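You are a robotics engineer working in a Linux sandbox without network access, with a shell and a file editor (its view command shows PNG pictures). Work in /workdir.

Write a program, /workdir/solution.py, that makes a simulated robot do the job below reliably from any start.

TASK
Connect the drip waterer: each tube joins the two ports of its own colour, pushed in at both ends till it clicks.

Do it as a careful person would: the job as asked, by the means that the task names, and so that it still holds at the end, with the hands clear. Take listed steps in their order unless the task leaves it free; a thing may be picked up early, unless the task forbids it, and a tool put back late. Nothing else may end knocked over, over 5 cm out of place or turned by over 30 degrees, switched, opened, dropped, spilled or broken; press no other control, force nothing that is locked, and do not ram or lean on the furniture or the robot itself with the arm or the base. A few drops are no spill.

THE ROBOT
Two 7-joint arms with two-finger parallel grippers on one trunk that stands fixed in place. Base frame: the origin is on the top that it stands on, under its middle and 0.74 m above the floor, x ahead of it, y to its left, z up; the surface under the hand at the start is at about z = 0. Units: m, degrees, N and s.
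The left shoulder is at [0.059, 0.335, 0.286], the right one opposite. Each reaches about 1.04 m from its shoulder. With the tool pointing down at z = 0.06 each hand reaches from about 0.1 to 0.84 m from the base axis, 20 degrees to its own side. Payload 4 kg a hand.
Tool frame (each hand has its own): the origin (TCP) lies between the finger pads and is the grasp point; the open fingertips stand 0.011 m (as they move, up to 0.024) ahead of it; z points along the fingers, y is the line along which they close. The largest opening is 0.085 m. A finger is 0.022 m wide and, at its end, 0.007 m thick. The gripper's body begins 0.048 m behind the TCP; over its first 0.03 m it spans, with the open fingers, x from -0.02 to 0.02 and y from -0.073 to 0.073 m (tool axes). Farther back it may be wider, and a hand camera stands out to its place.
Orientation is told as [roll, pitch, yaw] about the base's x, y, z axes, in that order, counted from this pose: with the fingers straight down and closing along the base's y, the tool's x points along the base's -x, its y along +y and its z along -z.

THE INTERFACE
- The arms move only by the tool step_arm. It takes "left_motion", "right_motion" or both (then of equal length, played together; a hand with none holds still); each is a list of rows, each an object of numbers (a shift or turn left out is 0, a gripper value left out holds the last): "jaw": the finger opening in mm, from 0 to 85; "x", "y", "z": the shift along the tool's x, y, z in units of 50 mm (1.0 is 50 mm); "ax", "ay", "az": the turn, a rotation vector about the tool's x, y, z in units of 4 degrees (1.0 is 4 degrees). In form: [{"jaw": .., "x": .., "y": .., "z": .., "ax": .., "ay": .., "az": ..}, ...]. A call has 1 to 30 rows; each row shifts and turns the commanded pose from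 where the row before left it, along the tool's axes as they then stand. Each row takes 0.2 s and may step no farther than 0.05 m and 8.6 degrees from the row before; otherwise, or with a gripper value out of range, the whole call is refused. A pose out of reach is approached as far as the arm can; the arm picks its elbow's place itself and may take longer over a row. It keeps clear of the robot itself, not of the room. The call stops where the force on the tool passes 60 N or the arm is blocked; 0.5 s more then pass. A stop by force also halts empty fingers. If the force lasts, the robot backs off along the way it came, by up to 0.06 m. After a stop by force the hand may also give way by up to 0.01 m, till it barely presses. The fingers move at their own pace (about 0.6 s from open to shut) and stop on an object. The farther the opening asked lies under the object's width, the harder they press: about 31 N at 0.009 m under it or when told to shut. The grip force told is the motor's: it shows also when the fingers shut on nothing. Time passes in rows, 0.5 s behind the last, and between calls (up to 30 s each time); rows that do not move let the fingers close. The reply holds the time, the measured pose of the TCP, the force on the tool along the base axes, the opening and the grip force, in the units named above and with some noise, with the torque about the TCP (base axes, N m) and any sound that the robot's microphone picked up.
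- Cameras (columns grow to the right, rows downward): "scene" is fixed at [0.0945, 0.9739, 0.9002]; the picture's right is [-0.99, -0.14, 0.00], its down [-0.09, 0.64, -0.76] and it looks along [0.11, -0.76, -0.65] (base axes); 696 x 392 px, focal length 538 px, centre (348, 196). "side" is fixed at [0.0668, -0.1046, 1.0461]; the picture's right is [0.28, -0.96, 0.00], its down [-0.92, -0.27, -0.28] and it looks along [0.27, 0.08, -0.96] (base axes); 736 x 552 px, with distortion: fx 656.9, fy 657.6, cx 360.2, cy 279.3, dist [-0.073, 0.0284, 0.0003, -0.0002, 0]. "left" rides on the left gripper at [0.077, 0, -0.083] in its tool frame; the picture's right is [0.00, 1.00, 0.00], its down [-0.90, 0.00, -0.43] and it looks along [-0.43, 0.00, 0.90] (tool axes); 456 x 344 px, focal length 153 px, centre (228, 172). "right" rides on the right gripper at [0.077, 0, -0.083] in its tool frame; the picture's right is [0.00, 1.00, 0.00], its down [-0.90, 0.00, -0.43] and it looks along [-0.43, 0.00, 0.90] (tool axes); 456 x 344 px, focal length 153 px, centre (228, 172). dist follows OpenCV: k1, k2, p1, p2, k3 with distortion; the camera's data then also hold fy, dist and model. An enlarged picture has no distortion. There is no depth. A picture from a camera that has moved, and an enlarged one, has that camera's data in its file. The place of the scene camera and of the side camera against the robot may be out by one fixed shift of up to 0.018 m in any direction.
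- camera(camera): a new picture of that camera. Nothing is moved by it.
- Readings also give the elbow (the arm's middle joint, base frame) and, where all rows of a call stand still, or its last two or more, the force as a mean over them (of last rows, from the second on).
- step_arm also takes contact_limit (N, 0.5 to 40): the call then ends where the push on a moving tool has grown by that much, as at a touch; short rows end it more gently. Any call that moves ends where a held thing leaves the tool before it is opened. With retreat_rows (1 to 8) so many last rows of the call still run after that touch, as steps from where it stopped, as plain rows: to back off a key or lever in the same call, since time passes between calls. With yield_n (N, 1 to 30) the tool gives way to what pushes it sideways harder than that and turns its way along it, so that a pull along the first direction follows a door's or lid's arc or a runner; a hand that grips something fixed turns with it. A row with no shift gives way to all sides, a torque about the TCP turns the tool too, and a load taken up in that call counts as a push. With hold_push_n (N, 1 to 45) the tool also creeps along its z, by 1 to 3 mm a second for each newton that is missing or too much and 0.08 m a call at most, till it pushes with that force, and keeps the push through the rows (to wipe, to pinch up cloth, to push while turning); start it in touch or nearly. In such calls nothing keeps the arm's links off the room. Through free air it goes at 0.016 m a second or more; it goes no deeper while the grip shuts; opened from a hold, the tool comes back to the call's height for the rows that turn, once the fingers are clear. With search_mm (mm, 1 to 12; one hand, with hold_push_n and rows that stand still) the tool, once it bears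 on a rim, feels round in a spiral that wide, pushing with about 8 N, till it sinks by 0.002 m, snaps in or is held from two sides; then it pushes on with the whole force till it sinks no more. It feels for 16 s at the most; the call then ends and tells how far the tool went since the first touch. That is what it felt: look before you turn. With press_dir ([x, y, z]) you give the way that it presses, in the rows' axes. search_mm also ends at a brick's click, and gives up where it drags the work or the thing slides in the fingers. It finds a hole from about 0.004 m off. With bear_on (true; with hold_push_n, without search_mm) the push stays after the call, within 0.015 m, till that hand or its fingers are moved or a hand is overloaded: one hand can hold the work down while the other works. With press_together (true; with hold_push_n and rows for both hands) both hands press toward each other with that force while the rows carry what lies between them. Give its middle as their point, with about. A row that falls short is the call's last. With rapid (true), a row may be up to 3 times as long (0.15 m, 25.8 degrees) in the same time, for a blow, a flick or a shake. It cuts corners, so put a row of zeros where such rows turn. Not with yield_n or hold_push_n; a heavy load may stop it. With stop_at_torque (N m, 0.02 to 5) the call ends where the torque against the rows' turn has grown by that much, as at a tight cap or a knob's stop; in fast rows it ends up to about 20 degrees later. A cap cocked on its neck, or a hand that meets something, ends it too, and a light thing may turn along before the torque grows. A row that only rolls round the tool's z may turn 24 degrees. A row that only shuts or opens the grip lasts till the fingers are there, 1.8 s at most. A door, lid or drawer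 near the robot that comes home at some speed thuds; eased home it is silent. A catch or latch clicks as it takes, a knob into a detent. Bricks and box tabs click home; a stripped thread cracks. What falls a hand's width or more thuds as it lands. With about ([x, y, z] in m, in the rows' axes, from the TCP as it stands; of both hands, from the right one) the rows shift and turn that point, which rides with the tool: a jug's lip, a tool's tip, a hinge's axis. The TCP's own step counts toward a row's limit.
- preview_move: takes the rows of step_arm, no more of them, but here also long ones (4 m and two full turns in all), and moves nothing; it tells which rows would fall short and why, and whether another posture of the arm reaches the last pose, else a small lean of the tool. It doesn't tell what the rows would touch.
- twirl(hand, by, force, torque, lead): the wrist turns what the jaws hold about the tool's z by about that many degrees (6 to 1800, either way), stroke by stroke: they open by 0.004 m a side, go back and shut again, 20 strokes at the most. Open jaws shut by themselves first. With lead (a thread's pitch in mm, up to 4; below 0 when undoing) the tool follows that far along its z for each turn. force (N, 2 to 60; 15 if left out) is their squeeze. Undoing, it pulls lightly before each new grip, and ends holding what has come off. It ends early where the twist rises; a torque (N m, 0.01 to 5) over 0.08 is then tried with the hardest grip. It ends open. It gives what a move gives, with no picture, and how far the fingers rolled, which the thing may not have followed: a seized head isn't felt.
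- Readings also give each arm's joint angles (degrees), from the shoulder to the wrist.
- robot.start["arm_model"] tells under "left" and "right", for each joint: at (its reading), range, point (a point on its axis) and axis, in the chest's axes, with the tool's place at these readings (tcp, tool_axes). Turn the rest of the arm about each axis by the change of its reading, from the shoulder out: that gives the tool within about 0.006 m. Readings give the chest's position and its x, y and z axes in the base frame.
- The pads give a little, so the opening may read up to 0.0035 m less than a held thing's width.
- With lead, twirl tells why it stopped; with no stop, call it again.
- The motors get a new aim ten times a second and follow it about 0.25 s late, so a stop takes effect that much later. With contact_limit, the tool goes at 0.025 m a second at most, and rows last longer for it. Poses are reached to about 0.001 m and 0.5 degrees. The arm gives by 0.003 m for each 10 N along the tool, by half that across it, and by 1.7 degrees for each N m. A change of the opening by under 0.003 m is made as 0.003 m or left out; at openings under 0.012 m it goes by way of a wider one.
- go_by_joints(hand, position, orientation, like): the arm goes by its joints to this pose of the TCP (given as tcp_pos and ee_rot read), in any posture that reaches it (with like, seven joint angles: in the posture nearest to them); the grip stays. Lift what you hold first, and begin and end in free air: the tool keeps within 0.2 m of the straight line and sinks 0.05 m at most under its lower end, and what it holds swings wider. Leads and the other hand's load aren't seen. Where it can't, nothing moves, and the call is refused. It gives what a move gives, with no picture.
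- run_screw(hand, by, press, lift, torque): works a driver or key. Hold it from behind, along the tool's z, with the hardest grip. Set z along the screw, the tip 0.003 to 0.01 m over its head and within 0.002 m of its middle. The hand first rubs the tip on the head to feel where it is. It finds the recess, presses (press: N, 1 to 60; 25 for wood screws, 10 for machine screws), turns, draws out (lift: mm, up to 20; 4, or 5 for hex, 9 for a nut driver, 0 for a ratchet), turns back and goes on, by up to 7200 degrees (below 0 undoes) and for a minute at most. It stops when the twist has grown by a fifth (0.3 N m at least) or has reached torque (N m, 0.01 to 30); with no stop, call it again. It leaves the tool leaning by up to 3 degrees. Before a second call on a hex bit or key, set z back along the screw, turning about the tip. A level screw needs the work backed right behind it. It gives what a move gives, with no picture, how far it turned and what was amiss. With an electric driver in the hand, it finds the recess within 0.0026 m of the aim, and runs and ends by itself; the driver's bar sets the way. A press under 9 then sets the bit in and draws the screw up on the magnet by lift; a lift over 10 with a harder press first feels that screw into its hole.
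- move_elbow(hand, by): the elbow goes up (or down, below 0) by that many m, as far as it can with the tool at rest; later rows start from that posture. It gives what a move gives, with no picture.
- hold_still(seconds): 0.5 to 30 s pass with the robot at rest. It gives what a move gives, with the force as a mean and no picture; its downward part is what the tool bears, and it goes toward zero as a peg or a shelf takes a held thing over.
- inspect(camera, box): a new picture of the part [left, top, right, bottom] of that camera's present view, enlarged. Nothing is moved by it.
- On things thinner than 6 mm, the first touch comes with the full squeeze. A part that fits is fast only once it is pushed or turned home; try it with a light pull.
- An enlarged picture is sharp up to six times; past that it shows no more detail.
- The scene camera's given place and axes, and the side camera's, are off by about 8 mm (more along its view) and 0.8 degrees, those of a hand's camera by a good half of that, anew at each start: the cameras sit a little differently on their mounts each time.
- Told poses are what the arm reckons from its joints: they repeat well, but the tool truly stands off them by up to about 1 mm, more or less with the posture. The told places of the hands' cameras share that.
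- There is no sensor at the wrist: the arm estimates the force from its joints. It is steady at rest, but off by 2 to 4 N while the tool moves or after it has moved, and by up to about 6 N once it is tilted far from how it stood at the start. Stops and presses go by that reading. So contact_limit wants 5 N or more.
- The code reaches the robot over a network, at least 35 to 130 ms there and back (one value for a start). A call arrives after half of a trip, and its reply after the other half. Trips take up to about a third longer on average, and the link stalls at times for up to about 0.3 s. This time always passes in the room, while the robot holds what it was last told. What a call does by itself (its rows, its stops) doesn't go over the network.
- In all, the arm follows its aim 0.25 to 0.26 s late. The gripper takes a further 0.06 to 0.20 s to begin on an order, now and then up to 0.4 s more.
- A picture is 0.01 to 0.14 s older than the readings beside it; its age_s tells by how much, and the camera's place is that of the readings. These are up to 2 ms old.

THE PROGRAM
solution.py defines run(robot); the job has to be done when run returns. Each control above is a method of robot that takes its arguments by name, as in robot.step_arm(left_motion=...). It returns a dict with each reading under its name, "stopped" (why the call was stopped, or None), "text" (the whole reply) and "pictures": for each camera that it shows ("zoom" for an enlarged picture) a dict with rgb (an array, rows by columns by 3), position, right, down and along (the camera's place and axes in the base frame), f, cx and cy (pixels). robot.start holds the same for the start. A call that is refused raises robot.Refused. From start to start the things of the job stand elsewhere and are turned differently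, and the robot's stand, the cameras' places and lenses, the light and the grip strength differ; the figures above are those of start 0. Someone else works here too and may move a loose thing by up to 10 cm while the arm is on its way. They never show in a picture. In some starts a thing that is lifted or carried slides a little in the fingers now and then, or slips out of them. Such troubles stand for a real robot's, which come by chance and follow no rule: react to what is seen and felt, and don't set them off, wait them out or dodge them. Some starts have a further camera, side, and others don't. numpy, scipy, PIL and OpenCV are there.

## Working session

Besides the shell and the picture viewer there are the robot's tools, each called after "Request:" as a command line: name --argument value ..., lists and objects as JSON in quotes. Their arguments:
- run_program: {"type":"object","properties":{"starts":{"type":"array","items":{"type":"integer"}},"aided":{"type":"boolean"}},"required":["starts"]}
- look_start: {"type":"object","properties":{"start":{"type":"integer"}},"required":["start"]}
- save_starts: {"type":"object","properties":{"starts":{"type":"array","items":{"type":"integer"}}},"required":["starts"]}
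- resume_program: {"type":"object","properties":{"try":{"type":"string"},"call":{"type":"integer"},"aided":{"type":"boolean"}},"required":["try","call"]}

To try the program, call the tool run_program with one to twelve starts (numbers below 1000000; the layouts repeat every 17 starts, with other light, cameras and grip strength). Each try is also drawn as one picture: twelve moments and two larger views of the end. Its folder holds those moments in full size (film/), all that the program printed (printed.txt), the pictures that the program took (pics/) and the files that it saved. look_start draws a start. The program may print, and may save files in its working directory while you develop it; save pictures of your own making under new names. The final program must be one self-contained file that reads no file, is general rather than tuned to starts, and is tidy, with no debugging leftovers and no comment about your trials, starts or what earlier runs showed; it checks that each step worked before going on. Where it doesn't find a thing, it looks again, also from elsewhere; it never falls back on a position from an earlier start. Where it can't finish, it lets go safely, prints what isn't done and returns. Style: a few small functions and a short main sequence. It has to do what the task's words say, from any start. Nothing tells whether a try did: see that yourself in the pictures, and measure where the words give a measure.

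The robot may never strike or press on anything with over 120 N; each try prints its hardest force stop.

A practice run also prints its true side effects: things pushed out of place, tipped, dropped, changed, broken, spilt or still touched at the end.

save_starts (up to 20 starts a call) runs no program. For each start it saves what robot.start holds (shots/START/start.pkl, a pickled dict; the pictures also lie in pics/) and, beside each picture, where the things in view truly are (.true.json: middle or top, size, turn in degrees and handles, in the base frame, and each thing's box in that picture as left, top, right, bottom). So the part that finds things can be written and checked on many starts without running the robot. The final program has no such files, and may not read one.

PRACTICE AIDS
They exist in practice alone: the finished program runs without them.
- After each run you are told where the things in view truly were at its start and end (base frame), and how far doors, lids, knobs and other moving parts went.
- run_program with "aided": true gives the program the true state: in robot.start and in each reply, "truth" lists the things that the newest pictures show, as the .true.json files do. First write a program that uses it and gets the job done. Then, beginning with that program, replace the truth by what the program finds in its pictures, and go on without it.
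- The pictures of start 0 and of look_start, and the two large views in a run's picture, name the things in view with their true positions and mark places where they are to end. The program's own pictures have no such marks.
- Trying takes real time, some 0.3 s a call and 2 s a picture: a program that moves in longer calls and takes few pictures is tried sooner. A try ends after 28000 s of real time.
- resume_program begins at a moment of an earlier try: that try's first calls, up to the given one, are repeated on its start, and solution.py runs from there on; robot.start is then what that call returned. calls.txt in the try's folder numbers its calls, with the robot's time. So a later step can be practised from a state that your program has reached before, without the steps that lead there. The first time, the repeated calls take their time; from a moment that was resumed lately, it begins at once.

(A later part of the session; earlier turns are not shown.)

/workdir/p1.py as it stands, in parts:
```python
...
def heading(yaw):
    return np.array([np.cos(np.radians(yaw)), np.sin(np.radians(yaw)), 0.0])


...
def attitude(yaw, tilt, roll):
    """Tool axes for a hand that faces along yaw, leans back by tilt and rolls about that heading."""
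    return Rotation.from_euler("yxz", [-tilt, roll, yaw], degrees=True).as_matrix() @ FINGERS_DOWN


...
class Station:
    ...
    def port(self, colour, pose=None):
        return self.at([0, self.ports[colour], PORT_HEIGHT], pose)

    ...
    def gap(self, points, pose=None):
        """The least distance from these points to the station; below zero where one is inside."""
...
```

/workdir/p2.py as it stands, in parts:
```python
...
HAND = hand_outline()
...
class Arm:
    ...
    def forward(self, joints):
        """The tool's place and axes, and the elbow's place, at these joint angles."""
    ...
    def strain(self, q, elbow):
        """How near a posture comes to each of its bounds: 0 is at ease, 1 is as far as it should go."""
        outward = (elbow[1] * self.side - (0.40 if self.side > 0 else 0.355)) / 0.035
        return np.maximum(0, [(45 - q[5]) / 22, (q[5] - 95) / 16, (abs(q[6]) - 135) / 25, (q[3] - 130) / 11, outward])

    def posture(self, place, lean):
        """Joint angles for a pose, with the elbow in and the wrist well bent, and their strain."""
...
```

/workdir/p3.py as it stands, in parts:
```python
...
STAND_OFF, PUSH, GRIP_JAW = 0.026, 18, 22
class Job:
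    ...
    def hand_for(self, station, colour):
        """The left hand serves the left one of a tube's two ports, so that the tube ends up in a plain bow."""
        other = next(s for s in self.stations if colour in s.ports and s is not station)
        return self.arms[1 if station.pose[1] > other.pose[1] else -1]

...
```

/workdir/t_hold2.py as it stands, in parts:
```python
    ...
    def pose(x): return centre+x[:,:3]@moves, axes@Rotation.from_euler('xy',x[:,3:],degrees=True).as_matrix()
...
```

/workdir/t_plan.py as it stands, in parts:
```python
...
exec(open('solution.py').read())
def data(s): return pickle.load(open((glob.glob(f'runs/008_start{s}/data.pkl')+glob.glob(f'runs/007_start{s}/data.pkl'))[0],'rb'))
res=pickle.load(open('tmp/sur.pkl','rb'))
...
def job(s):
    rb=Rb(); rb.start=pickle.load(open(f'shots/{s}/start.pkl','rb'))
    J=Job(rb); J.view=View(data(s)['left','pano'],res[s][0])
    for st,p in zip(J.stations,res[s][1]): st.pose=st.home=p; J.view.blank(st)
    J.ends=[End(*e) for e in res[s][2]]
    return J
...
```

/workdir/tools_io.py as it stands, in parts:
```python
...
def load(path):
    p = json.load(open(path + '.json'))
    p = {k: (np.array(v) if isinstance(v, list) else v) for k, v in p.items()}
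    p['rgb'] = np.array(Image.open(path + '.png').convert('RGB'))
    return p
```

View /workdir/tmp/a.png

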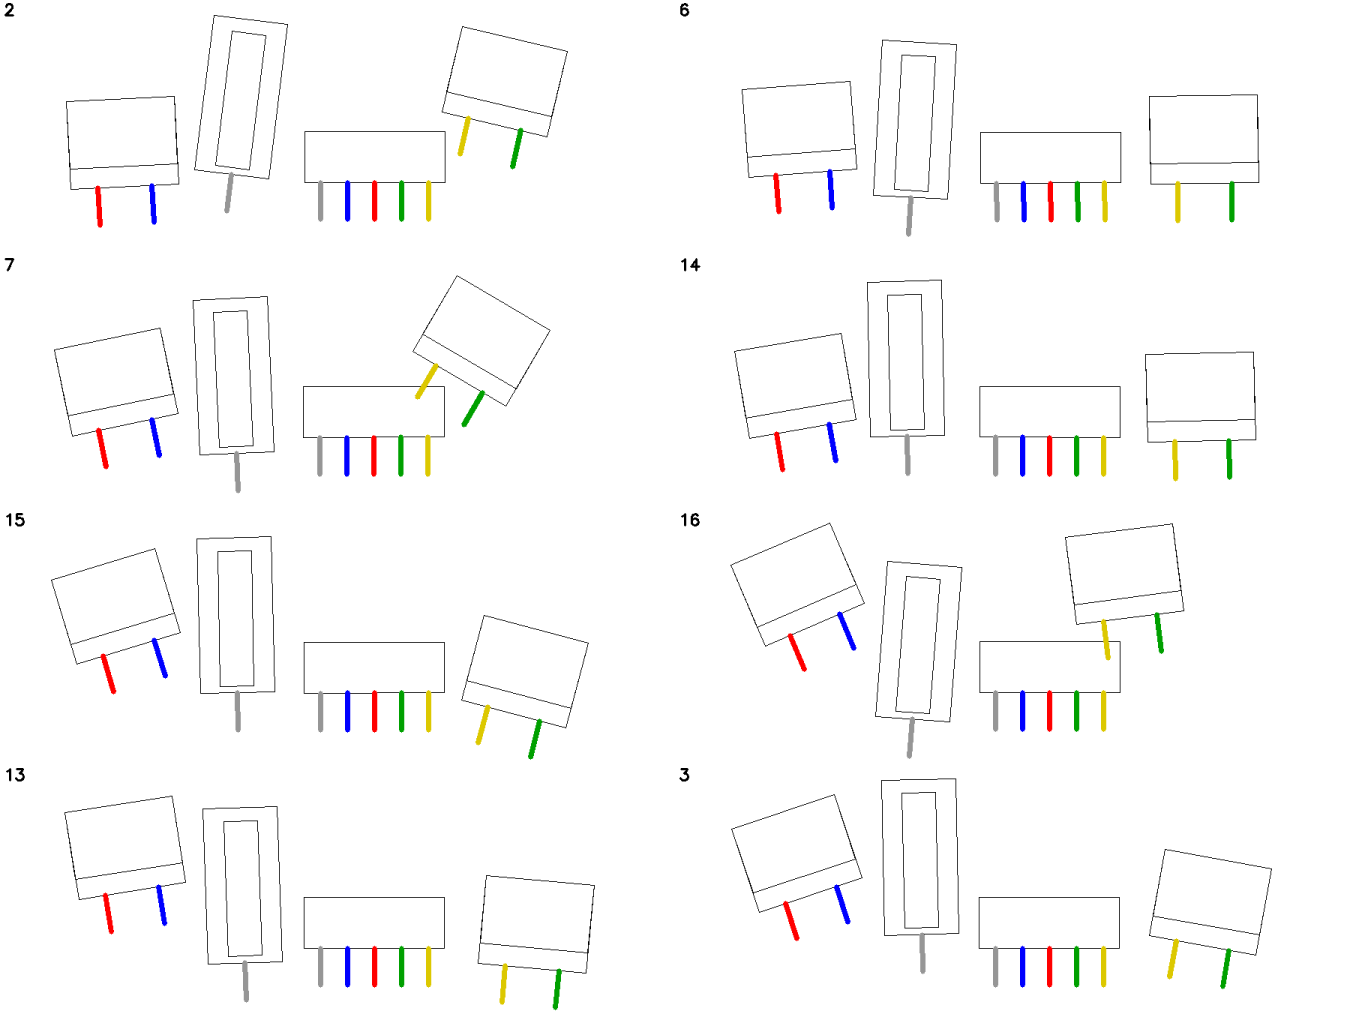

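```bash
cd /workdir && python - <<'EOF'
from t_plan import *
import json
for s in (2,7,16,15,13,3):
    L={}
    for f in glob.glob(f'shots/{s}/**/*.true.json',recursive=True):
        d=json.load(open(f)); d=d if isinstance(d,list) else d.get('things',d)
        for t in d:
            if 'planter' in t['name'] or 'canister' in t['name']: L[t['name']]=(t.get('middle'),t.get('turn',t.get('turned')))
    print(s,L)
for s,st,col in ((6,2,'blue'),(14,2,'blue'),(7,2,'blue'),(15,2,'blue'),(16,2,'blue'),(2,3,'yellow')):
    J=job(s); station=J.stations[st]; arm=J.hand_for(station,col); yaw=station.pose[2]
    seat=station.port(col)-0.014*heading(yaw)
    print(s,col,'tube gap',round(J.gap(seat-np.outer([0.03,0.045,0.06],heading(yaw)),station),3))
    for tilt in (10,16,28):
        row=[]
        for roll in (-32,-24,-16,-8,0,8,16,24):
            lean=(yaw,tilt,roll); place=seat-0.02*attitude(*lean)[:,2]; pts=HAND@attitude(*lean).T
            g=min(J.gap(pts+p,station) for p in (place,place-STAND_OFF*heading(yaw)))
            row.append('%d:%.0f/%.1f'%(roll,g*1000,max(arm.posture(p,lean)[1] for p in (place,place-STAND_OFF*heading(yaw)))))
        print('   ',tilt,' '.join(row))
EOF
```

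```text
2 {'silver dragon planter': (None, None)}
7 {'water canister': (None, None)}
16 {'water canister': (None, None)}
15 {'silver dragon planter': (None, None)}
13 {'water canister': (None, None)}
3 {'silver dragon planter': (None, None)}
6 blue tube gap 0.063
    10 -32:34/6.2 -24:37/4.6 -16:23/2.6 -8:11/1.4 0:-2/0.7 8:-12/0.1 16:-20/0.1 24:-33/0.0
    16 -32:36/7.0 -24:37/5.2 -16:23/3.1 -8:10/1.4 0:-2/0.8 8:-11/0.1 16:-21/0.1 24:-26/0.0
    28 -32:43/9.0 -24:36/10.2 -16:24/8.9 -8:10/5.7 0:-2/1.0 8:-7/0.8 16:-10/0.5 24:-19/0.1
14 blue tube gap 0.058
    10 -32:36/6.5 -24:32/4.7 -16:17/2.5 -8:3/1.3 0:-6/0.6 8:-16/0.1 16:-25/0.0 24:-26/0.0
    16 -32:38/6.6 -24:31/4.7 -16:18/2.6 -8:6/1.3 0:-6/0.6 8:-14/0.1 16:-17/0.0 24:-19/0.0
    28 -32:36/13.3 -24:33/12.2 -16:19/9.1 -8:7/3.2 0:1/0.9 8:-2/0.5 16:-6/0.1 24:-15/0.0
7 blue tube gap 0.059
    10 -32:33/6.5 -24:33/4.6 -16:20/2.4 -8:8/1.3 0:-5/0.6 8:-15/0.1 16:-23/0.0 24:-33/0.0
    16 -32:37/6.6 -24:31/4.6 -16:19/2.5 -8:5/1.3 0:-7/0.6 8:-14/0.1 16:-25/0.0 24:-33/0.0
    28 -32:38/12.7 -24:26/11.1 -16:15/7.3 -8:5/1.1 0:-6/0.7 8:-14/0.4 16:-23/0.0 24:-33/0.0
15 blue tube gap 0.046
    10 -32:34/5.9 -24:21/3.9 -16:7/1.4 -8:-4/1.0 0:-13/0.4 8:-23/0.1 16:-32/0.0 24:-40/0.0
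    16 -32:30/5.8 -24:17/3.9 -16:4/1.7 -8:-8/1.1 0:-17/0.4 8:-22/0.1 16:-32/0.0 24:-41/0.0
    28 -32:21/4.1 -24:9/1.2 -16:1/0.9 -8:-8/0.6 0:-18/0.1 8:-27/0.1 16:-32/0.0 24:-40/0.0
16 blue tube gap 0.03
    10 -32:2/5.0 -24:-4/2.9 -16:-13/1.3 -8:-21/0.7 0:-25/0.1 8:-32/0.0 16:-38/0.0 24:-46/0.0
    16 -32:-4/4.6 -24:-11/2.7 -16:-16/1.4 -8:-22/0.7 0:-28/0.1 8:-34/0.0 16:-41/0.0 24:-50/0.0
    28 -32:-17/1.9 -24:-21/0.9 -16:-23/0.7 -8:-25/0.3 0:-32/0.1 8:-38/0.0 16:-48/0.0 24:-54/0.0
2 yellow tube gap 0.018
    10 -32:-23/0.0 -24:-19/0.0 -16:-13/0.0 -8:-8/0.0 0:-5/0.2 8:-1/0.8 16:1/1.4 24:3/3.5
    16 -32:-25/0.0 -24:-20/0.0 -16:-15/0.0 -8:-10/0.1 0:-6/0.2 8:-2/0.9 16:1/1.4 24:3/3.4
    28 -32:-31/0.0 -24:-24/0.0 -16:-18/0.0 -8:-15/0.0 0:-11/0.1 8:-7/0.5 16:-3/0.9 24:1/0.9
```

```bash
cd /workdir && python - <<'EOF'
from t_plan import *
np.set_printoptions(precision=2)
J=job(6); station=J.stations[2]; arm=J.arms[1]; yaw=station.pose[2]
print(arm.model['range'].tolist()); print(arm.model['point'], arm.joints)
seat=station.port('blue')-0.014*heading(yaw)
for tilt in (10,16,28):
  for roll in (0,-8,-16,-24):
    lean=(yaw,tilt,roll); place=seat-0.02*attitude(*lean)[:,2]-STAND_OFF*heading(yaw)
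    q,s=arm.posture(place,lean); p,a,e=arm.forward(q)
    print(tilt,roll,q.round(),'elbow',e,'strain',arm.strain(q,e),'err %.1f'%(np.linalg.norm(p-place)*1000), round(s,1))
EOF
python - <<'EOF'
import json,glob
f=glob.glob('/workdir/shots/7/**/*.true.json',recursive=True); print(f)
d=json.load(open(f[0])); print(str(d)[-700:])
EOF
```

```text
[[-175.0, 175.0], [-126.0, 126.0], [-175.0, 175.0], [2.0, 145.0], [-175.0, 175.0], [-117.0, 117.0], [-175.0, 175.0]]
[[ 0.06  0.33 -0.13]
 [ 0.06  0.34  0.  ]
 [ 0.13  0.34  0.2 ]
 [ 0.2   0.33  0.4 ]
 [ 0.36  0.19  0.37]
 [ 0.44  0.12  0.36]
 [ 0.44  0.12  0.19]] [  4.5  20.4 -34.6  80.4  11.5  82.7 141.2]
10 0 [-16.  37. -38. 124.  61.  29. 107.] elbow [0.3  0.41 0.62] strain [0.75 0.   0.   0.   0.19] err 0.0 0.7
10 -8 [-18.  35. -29. 126.  41.  15. 131.] elbow [0.28 0.41 0.63] strain [1.35 0.   0.   0.   0.26] err 0.0 1.4
10 -16 [-35.  41. -43. 126.  49.  15. 129.] elbow [0.28 0.49 0.61] strain [1.36 0.   0.   0.   2.61] err 0.0 2.6
10 -24 [-47.  48. -52. 126.  49.  15. 136.] elbow [0.27 0.56 0.57] strain [1.36 0.   0.03 0.   4.61] err 0.0 4.6
16 0 [-16.  37. -40. 130.  84.  28.  82.] elbow [0.3  0.41 0.62] strain [0.78 0.   0.   0.   0.23] err 0.0 0.8
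16 -8 [-22.  36. -36. 132.  91.  15.  81.] elbow [0.28 0.43 0.63] strain [1.36 0.   0.   0.16 0.75] err 0.0 1.4
16 -16 [-37.  42. -48. 132.  99.  15.  80.] elbow [0.28 0.51 0.6 ] strain [1.36 0.   0.   0.23 3.05] err 0.0 3.1
16 -24 [-50.  51. -56. 132.  99.  15.  87.] elbow [0.26 0.58 0.56] strain [1.36 0.   0.   0.21 5.18] err 0.0 5.2
28 0 [-14.  41. -42. 141. 122.  42.  41.] elbow [0.32 0.4  0.61] strain [0.14 0.   0.   1.04 0.03] err 0.0 1.0
28 -8 [-36.  58. -69. 142. 118.  57.  56.] elbow [0.34 0.55 0.51] strain [0.   0.   0.   1.09 4.24] err 0.9 5.7
28 -16 [-47.  65. -74. 142. 121.  53.  63.] elbow [0.31 0.62 0.47] strain [0.   0.   0.   1.09 6.18] err 1.7 8.9
28 -24 [-56.  70. -74. 142. 126.  45.  66.] elbow [0.27 0.66 0.44] strain [0.02 0.   0.   1.09 7.48] err 1.7 10.2
['/workdir/shots/7/pics/000_side.true.json', '/workdir/shots/7/pics/000_scene.true.json', '/workdir/shots/7/pics/000_right.true.json', '/workdir/shots/7/pics/000_left.true.json']
centre': [0.309, 0.151, 0.004], 'corners': [[0.306, 0.026, 0.007], [0.306, 0.026, 0.007], [0.312, 0.276, 0.007], [0.312, 0.276, 0.007]], 'top_z': 0.007, 'box': [233, 314, 367, 349]}, {'name': 'white coupler', 'centre': [0.313, 0.295, 0.007], 'size': [0.015, 0.015, 0.043], 'yaw': -3.0, 'tilt': 90, 'foot_top_z': [0.0, 0.015], 'box': [210, 343, 234, 356]}, {'name': 'white coupler', 'centre': [0.305, 0.007, 0.007], 'size': [0.015, 0.015, 0.043], 'yaw': -3.0, 'tilt': 90, 'foot_top_z': [0.0, 0.015], 'box': [366, 307, 389, 318]}, {'name': 'water canister', 'centre': [0.57, 0.151, 0.083], 'size': [0.11, 0.23, 0.166], 'yaw': -88.0, 'tilt': 0, 'foot_top_z': [0.0, 0.166], 'box': [218, 128, 311, 266]}]}
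```

```bash
cd /workdir && python - <<'EOF'
import json,glob,pickle,numpy as np
res=pickle.load(open('tmp/sur.pkl','rb'))
for s in range(17):
    L={}
    for f in glob.glob(f'shots/{s}/pics/*.true.json'):
        d=json.load(open(f)); d=[v for v in d.values() if isinstance(v,list) and v and isinstance(v[0],dict)][0]
        for t in d:
            if 'planter' in t['name'] or 'canister' in t['name']: L[t['name'][:6]]=(t['centre'][:2],t['yaw']+90)
    mine=[(np.round(np.array(p[:2])+h*np.array([np.cos(np.radians(p[2])),np.sin(np.radians(p[2]))]),3).tolist(),round(p[2])) for p,h in zip(res[s][1][1:],(0.115,0.065,0.065))]
    print(s,L,'|',mine)
EOF
python - <<'EOF'
import cv2,numpy as np
L=[cv2.resize(cv2.imread(f'/workdir/shots/{s}/pics/000_scene.png'),(640,360)) for s in (2,7,16,15)]
cv2.imwrite('/workdir/tmp/a.png',np.vstack([np.hstack(L[:2]),np.hstack(L[2:])]))
EOF
```

```text
0 {'black ': ([0.537, 0.32], 12.0)} | [([0.62, 0.134], -8), ([0.536, 0.32], 12), ([0.556, -0.277], 12)]
1 {'silver': ([0.499, -0.298], -17.0)} | [([0.592, 0.151], 3), ([0.543, 0.327], 12), ([0.5, -0.297], -17)]
2 {'silver': ([0.629, -0.247], -13.0)} | [([0.606, 0.143], -7), ([0.538, 0.318], 3), ([0.629, -0.248], -13)]
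3 {'silver': ([0.547, -0.295], -11.0)} | [([0.614, 0.137], 1), ([0.619, 0.319], 18), ([0.547, -0.293], -10)]
4 {'water ': ([0.554, 0.139], -5.0)} | [([0.553, 0.141], -5), ([0.492, 0.334], 16), ([0.544, -0.292], 0)]
5 {'water ': ([0.61, 0.143], -1.0)} | [([0.61, 0.144], -1), ([0.491, 0.307], -3), ([0.536, -0.286], -15)]
6 {'silver': ([0.543, -0.284], 0.0)} | [([0.572, 0.144], -3), ([0.558, 0.316], 4), ([0.543, -0.284], 1)]
7 {'water ': ([0.57, 0.151], 2.0)} | [([0.571, 0.154], 3), ([0.562, 0.328], 12), ([0.623, -0.213], -30)]
8 {'water ': ([0.601, 0.134], -4.0)} | [([0.601, 0.137], -2), ([0.568, 0.335], 24), ([0.575, -0.287], -3)]
9 {'water ': ([0.602, 0.147], 5.0)} | [([0.602, 0.149], 6), ([0.553, 0.328], 23), ([0.553, -0.291], -10)]
10 {'water ': ([0.596, 0.13], -13.0)} | [([0.596, 0.129], -13), ([0.548, 0.325], 4), ([0.586, -0.27], 1)]
11 {'silver': ([0.582, -0.281], -7.0)} | [([0.623, 0.157], 3), ([0.544, 0.313], 0), ([0.581, -0.281], -7)]
12 {'water ': ([0.578, 0.129], -13.0)} | [([0.577, 0.131], -13), ([0.567, 0.325], 3), ([0.573, -0.288], -2)]
13 {'water ': ([0.572, 0.139], 1.0)} | [([0.572, 0.141], 2), ([0.628, 0.314], 9), ([0.514, -0.294], -5)]
14 {'silver': ([0.54, -0.278], 1.0)} | [([0.596, 0.158], 1), ([0.556, 0.322], 10), ([0.539, -0.279], 1)]
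15 {'silver': ([0.512, -0.278], -15.0)} | [([0.594, 0.151], 1), ([0.608, 0.328], 17), ([0.511, -0.278], -15)]
16 {'water ': ([0.555, 0.14], -4.0)} | [([0.555, 0.139], -4), ([0.64, 0.319], 23), ([0.655, -0.166], 7)]
```

View /workdir/tmp/a.png

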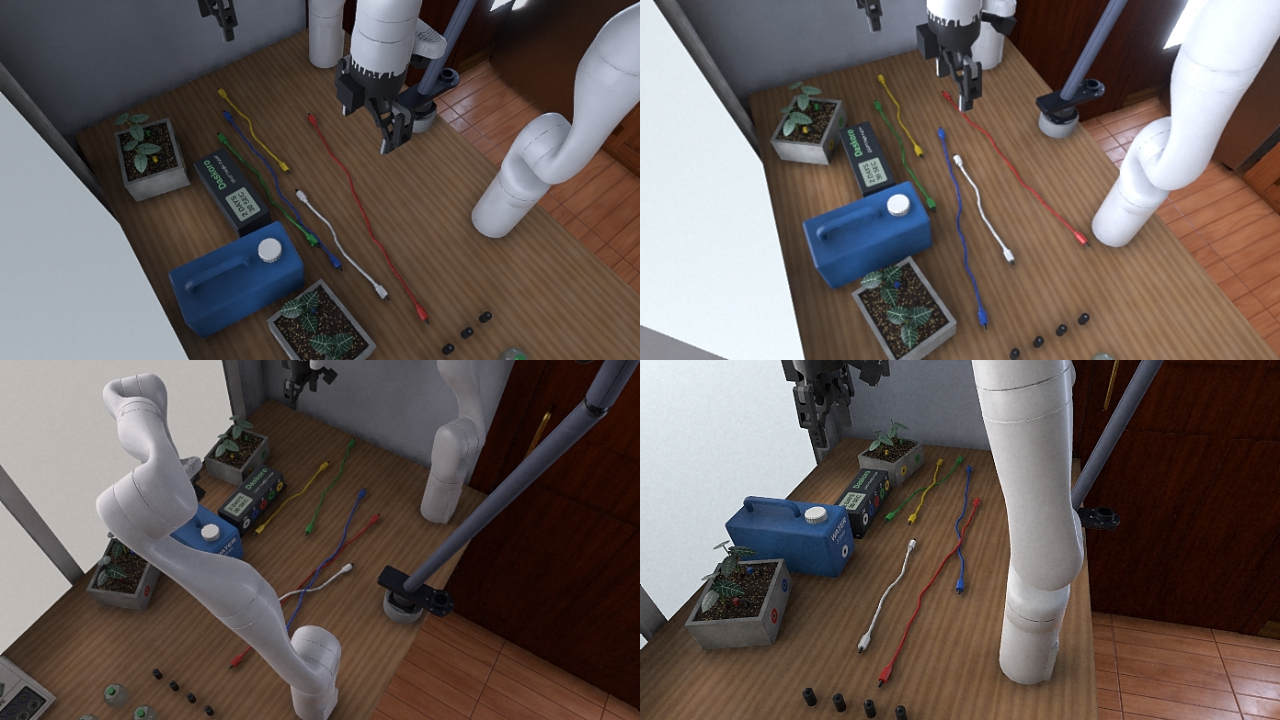

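```bash
cd /workdir && ls runs/008_start16/film | head -3; ls runs/008_start16; python - <<'EOF'
import cv2,numpy as np,glob
L=[]
for s in range(17):
    d=(glob.glob(f'runs/008_start{s}')+glob.glob(f'runs/007_start{s}'))[0]
    F=sorted(glob.glob(d+'/film/*.png')+glob.glob(d+'/film/*.jpg'))
    F=[f for f in F if cv2.imread(f).shape==cv2.imread(F[0]).shape]
    a,b=cv2.imread(F[0]),cv2.imread(F[11])
    im=np.dstack([a.mean(2),b.mean(2),a.mean(2)]).astype(np.uint8); im=cv2.resize(im,(320,180),interpolation=cv2.INTER_AREA)
    cv2.putText(im,str(s),(5,20),0,0.6,(0,255,255),2); L.append(im)
L+= [L[0]*0]*3
cv2.imwrite('tmp/a.png',np.vstack([np.hstack(L[i:i+4]) for i in range(0,20,4)]))
EOF
```

```text
00_0s.png
01_7s.png
02_12s.png
calls.txt
data.pkl
film
film.png
pics
printed.txt
solution.py
```

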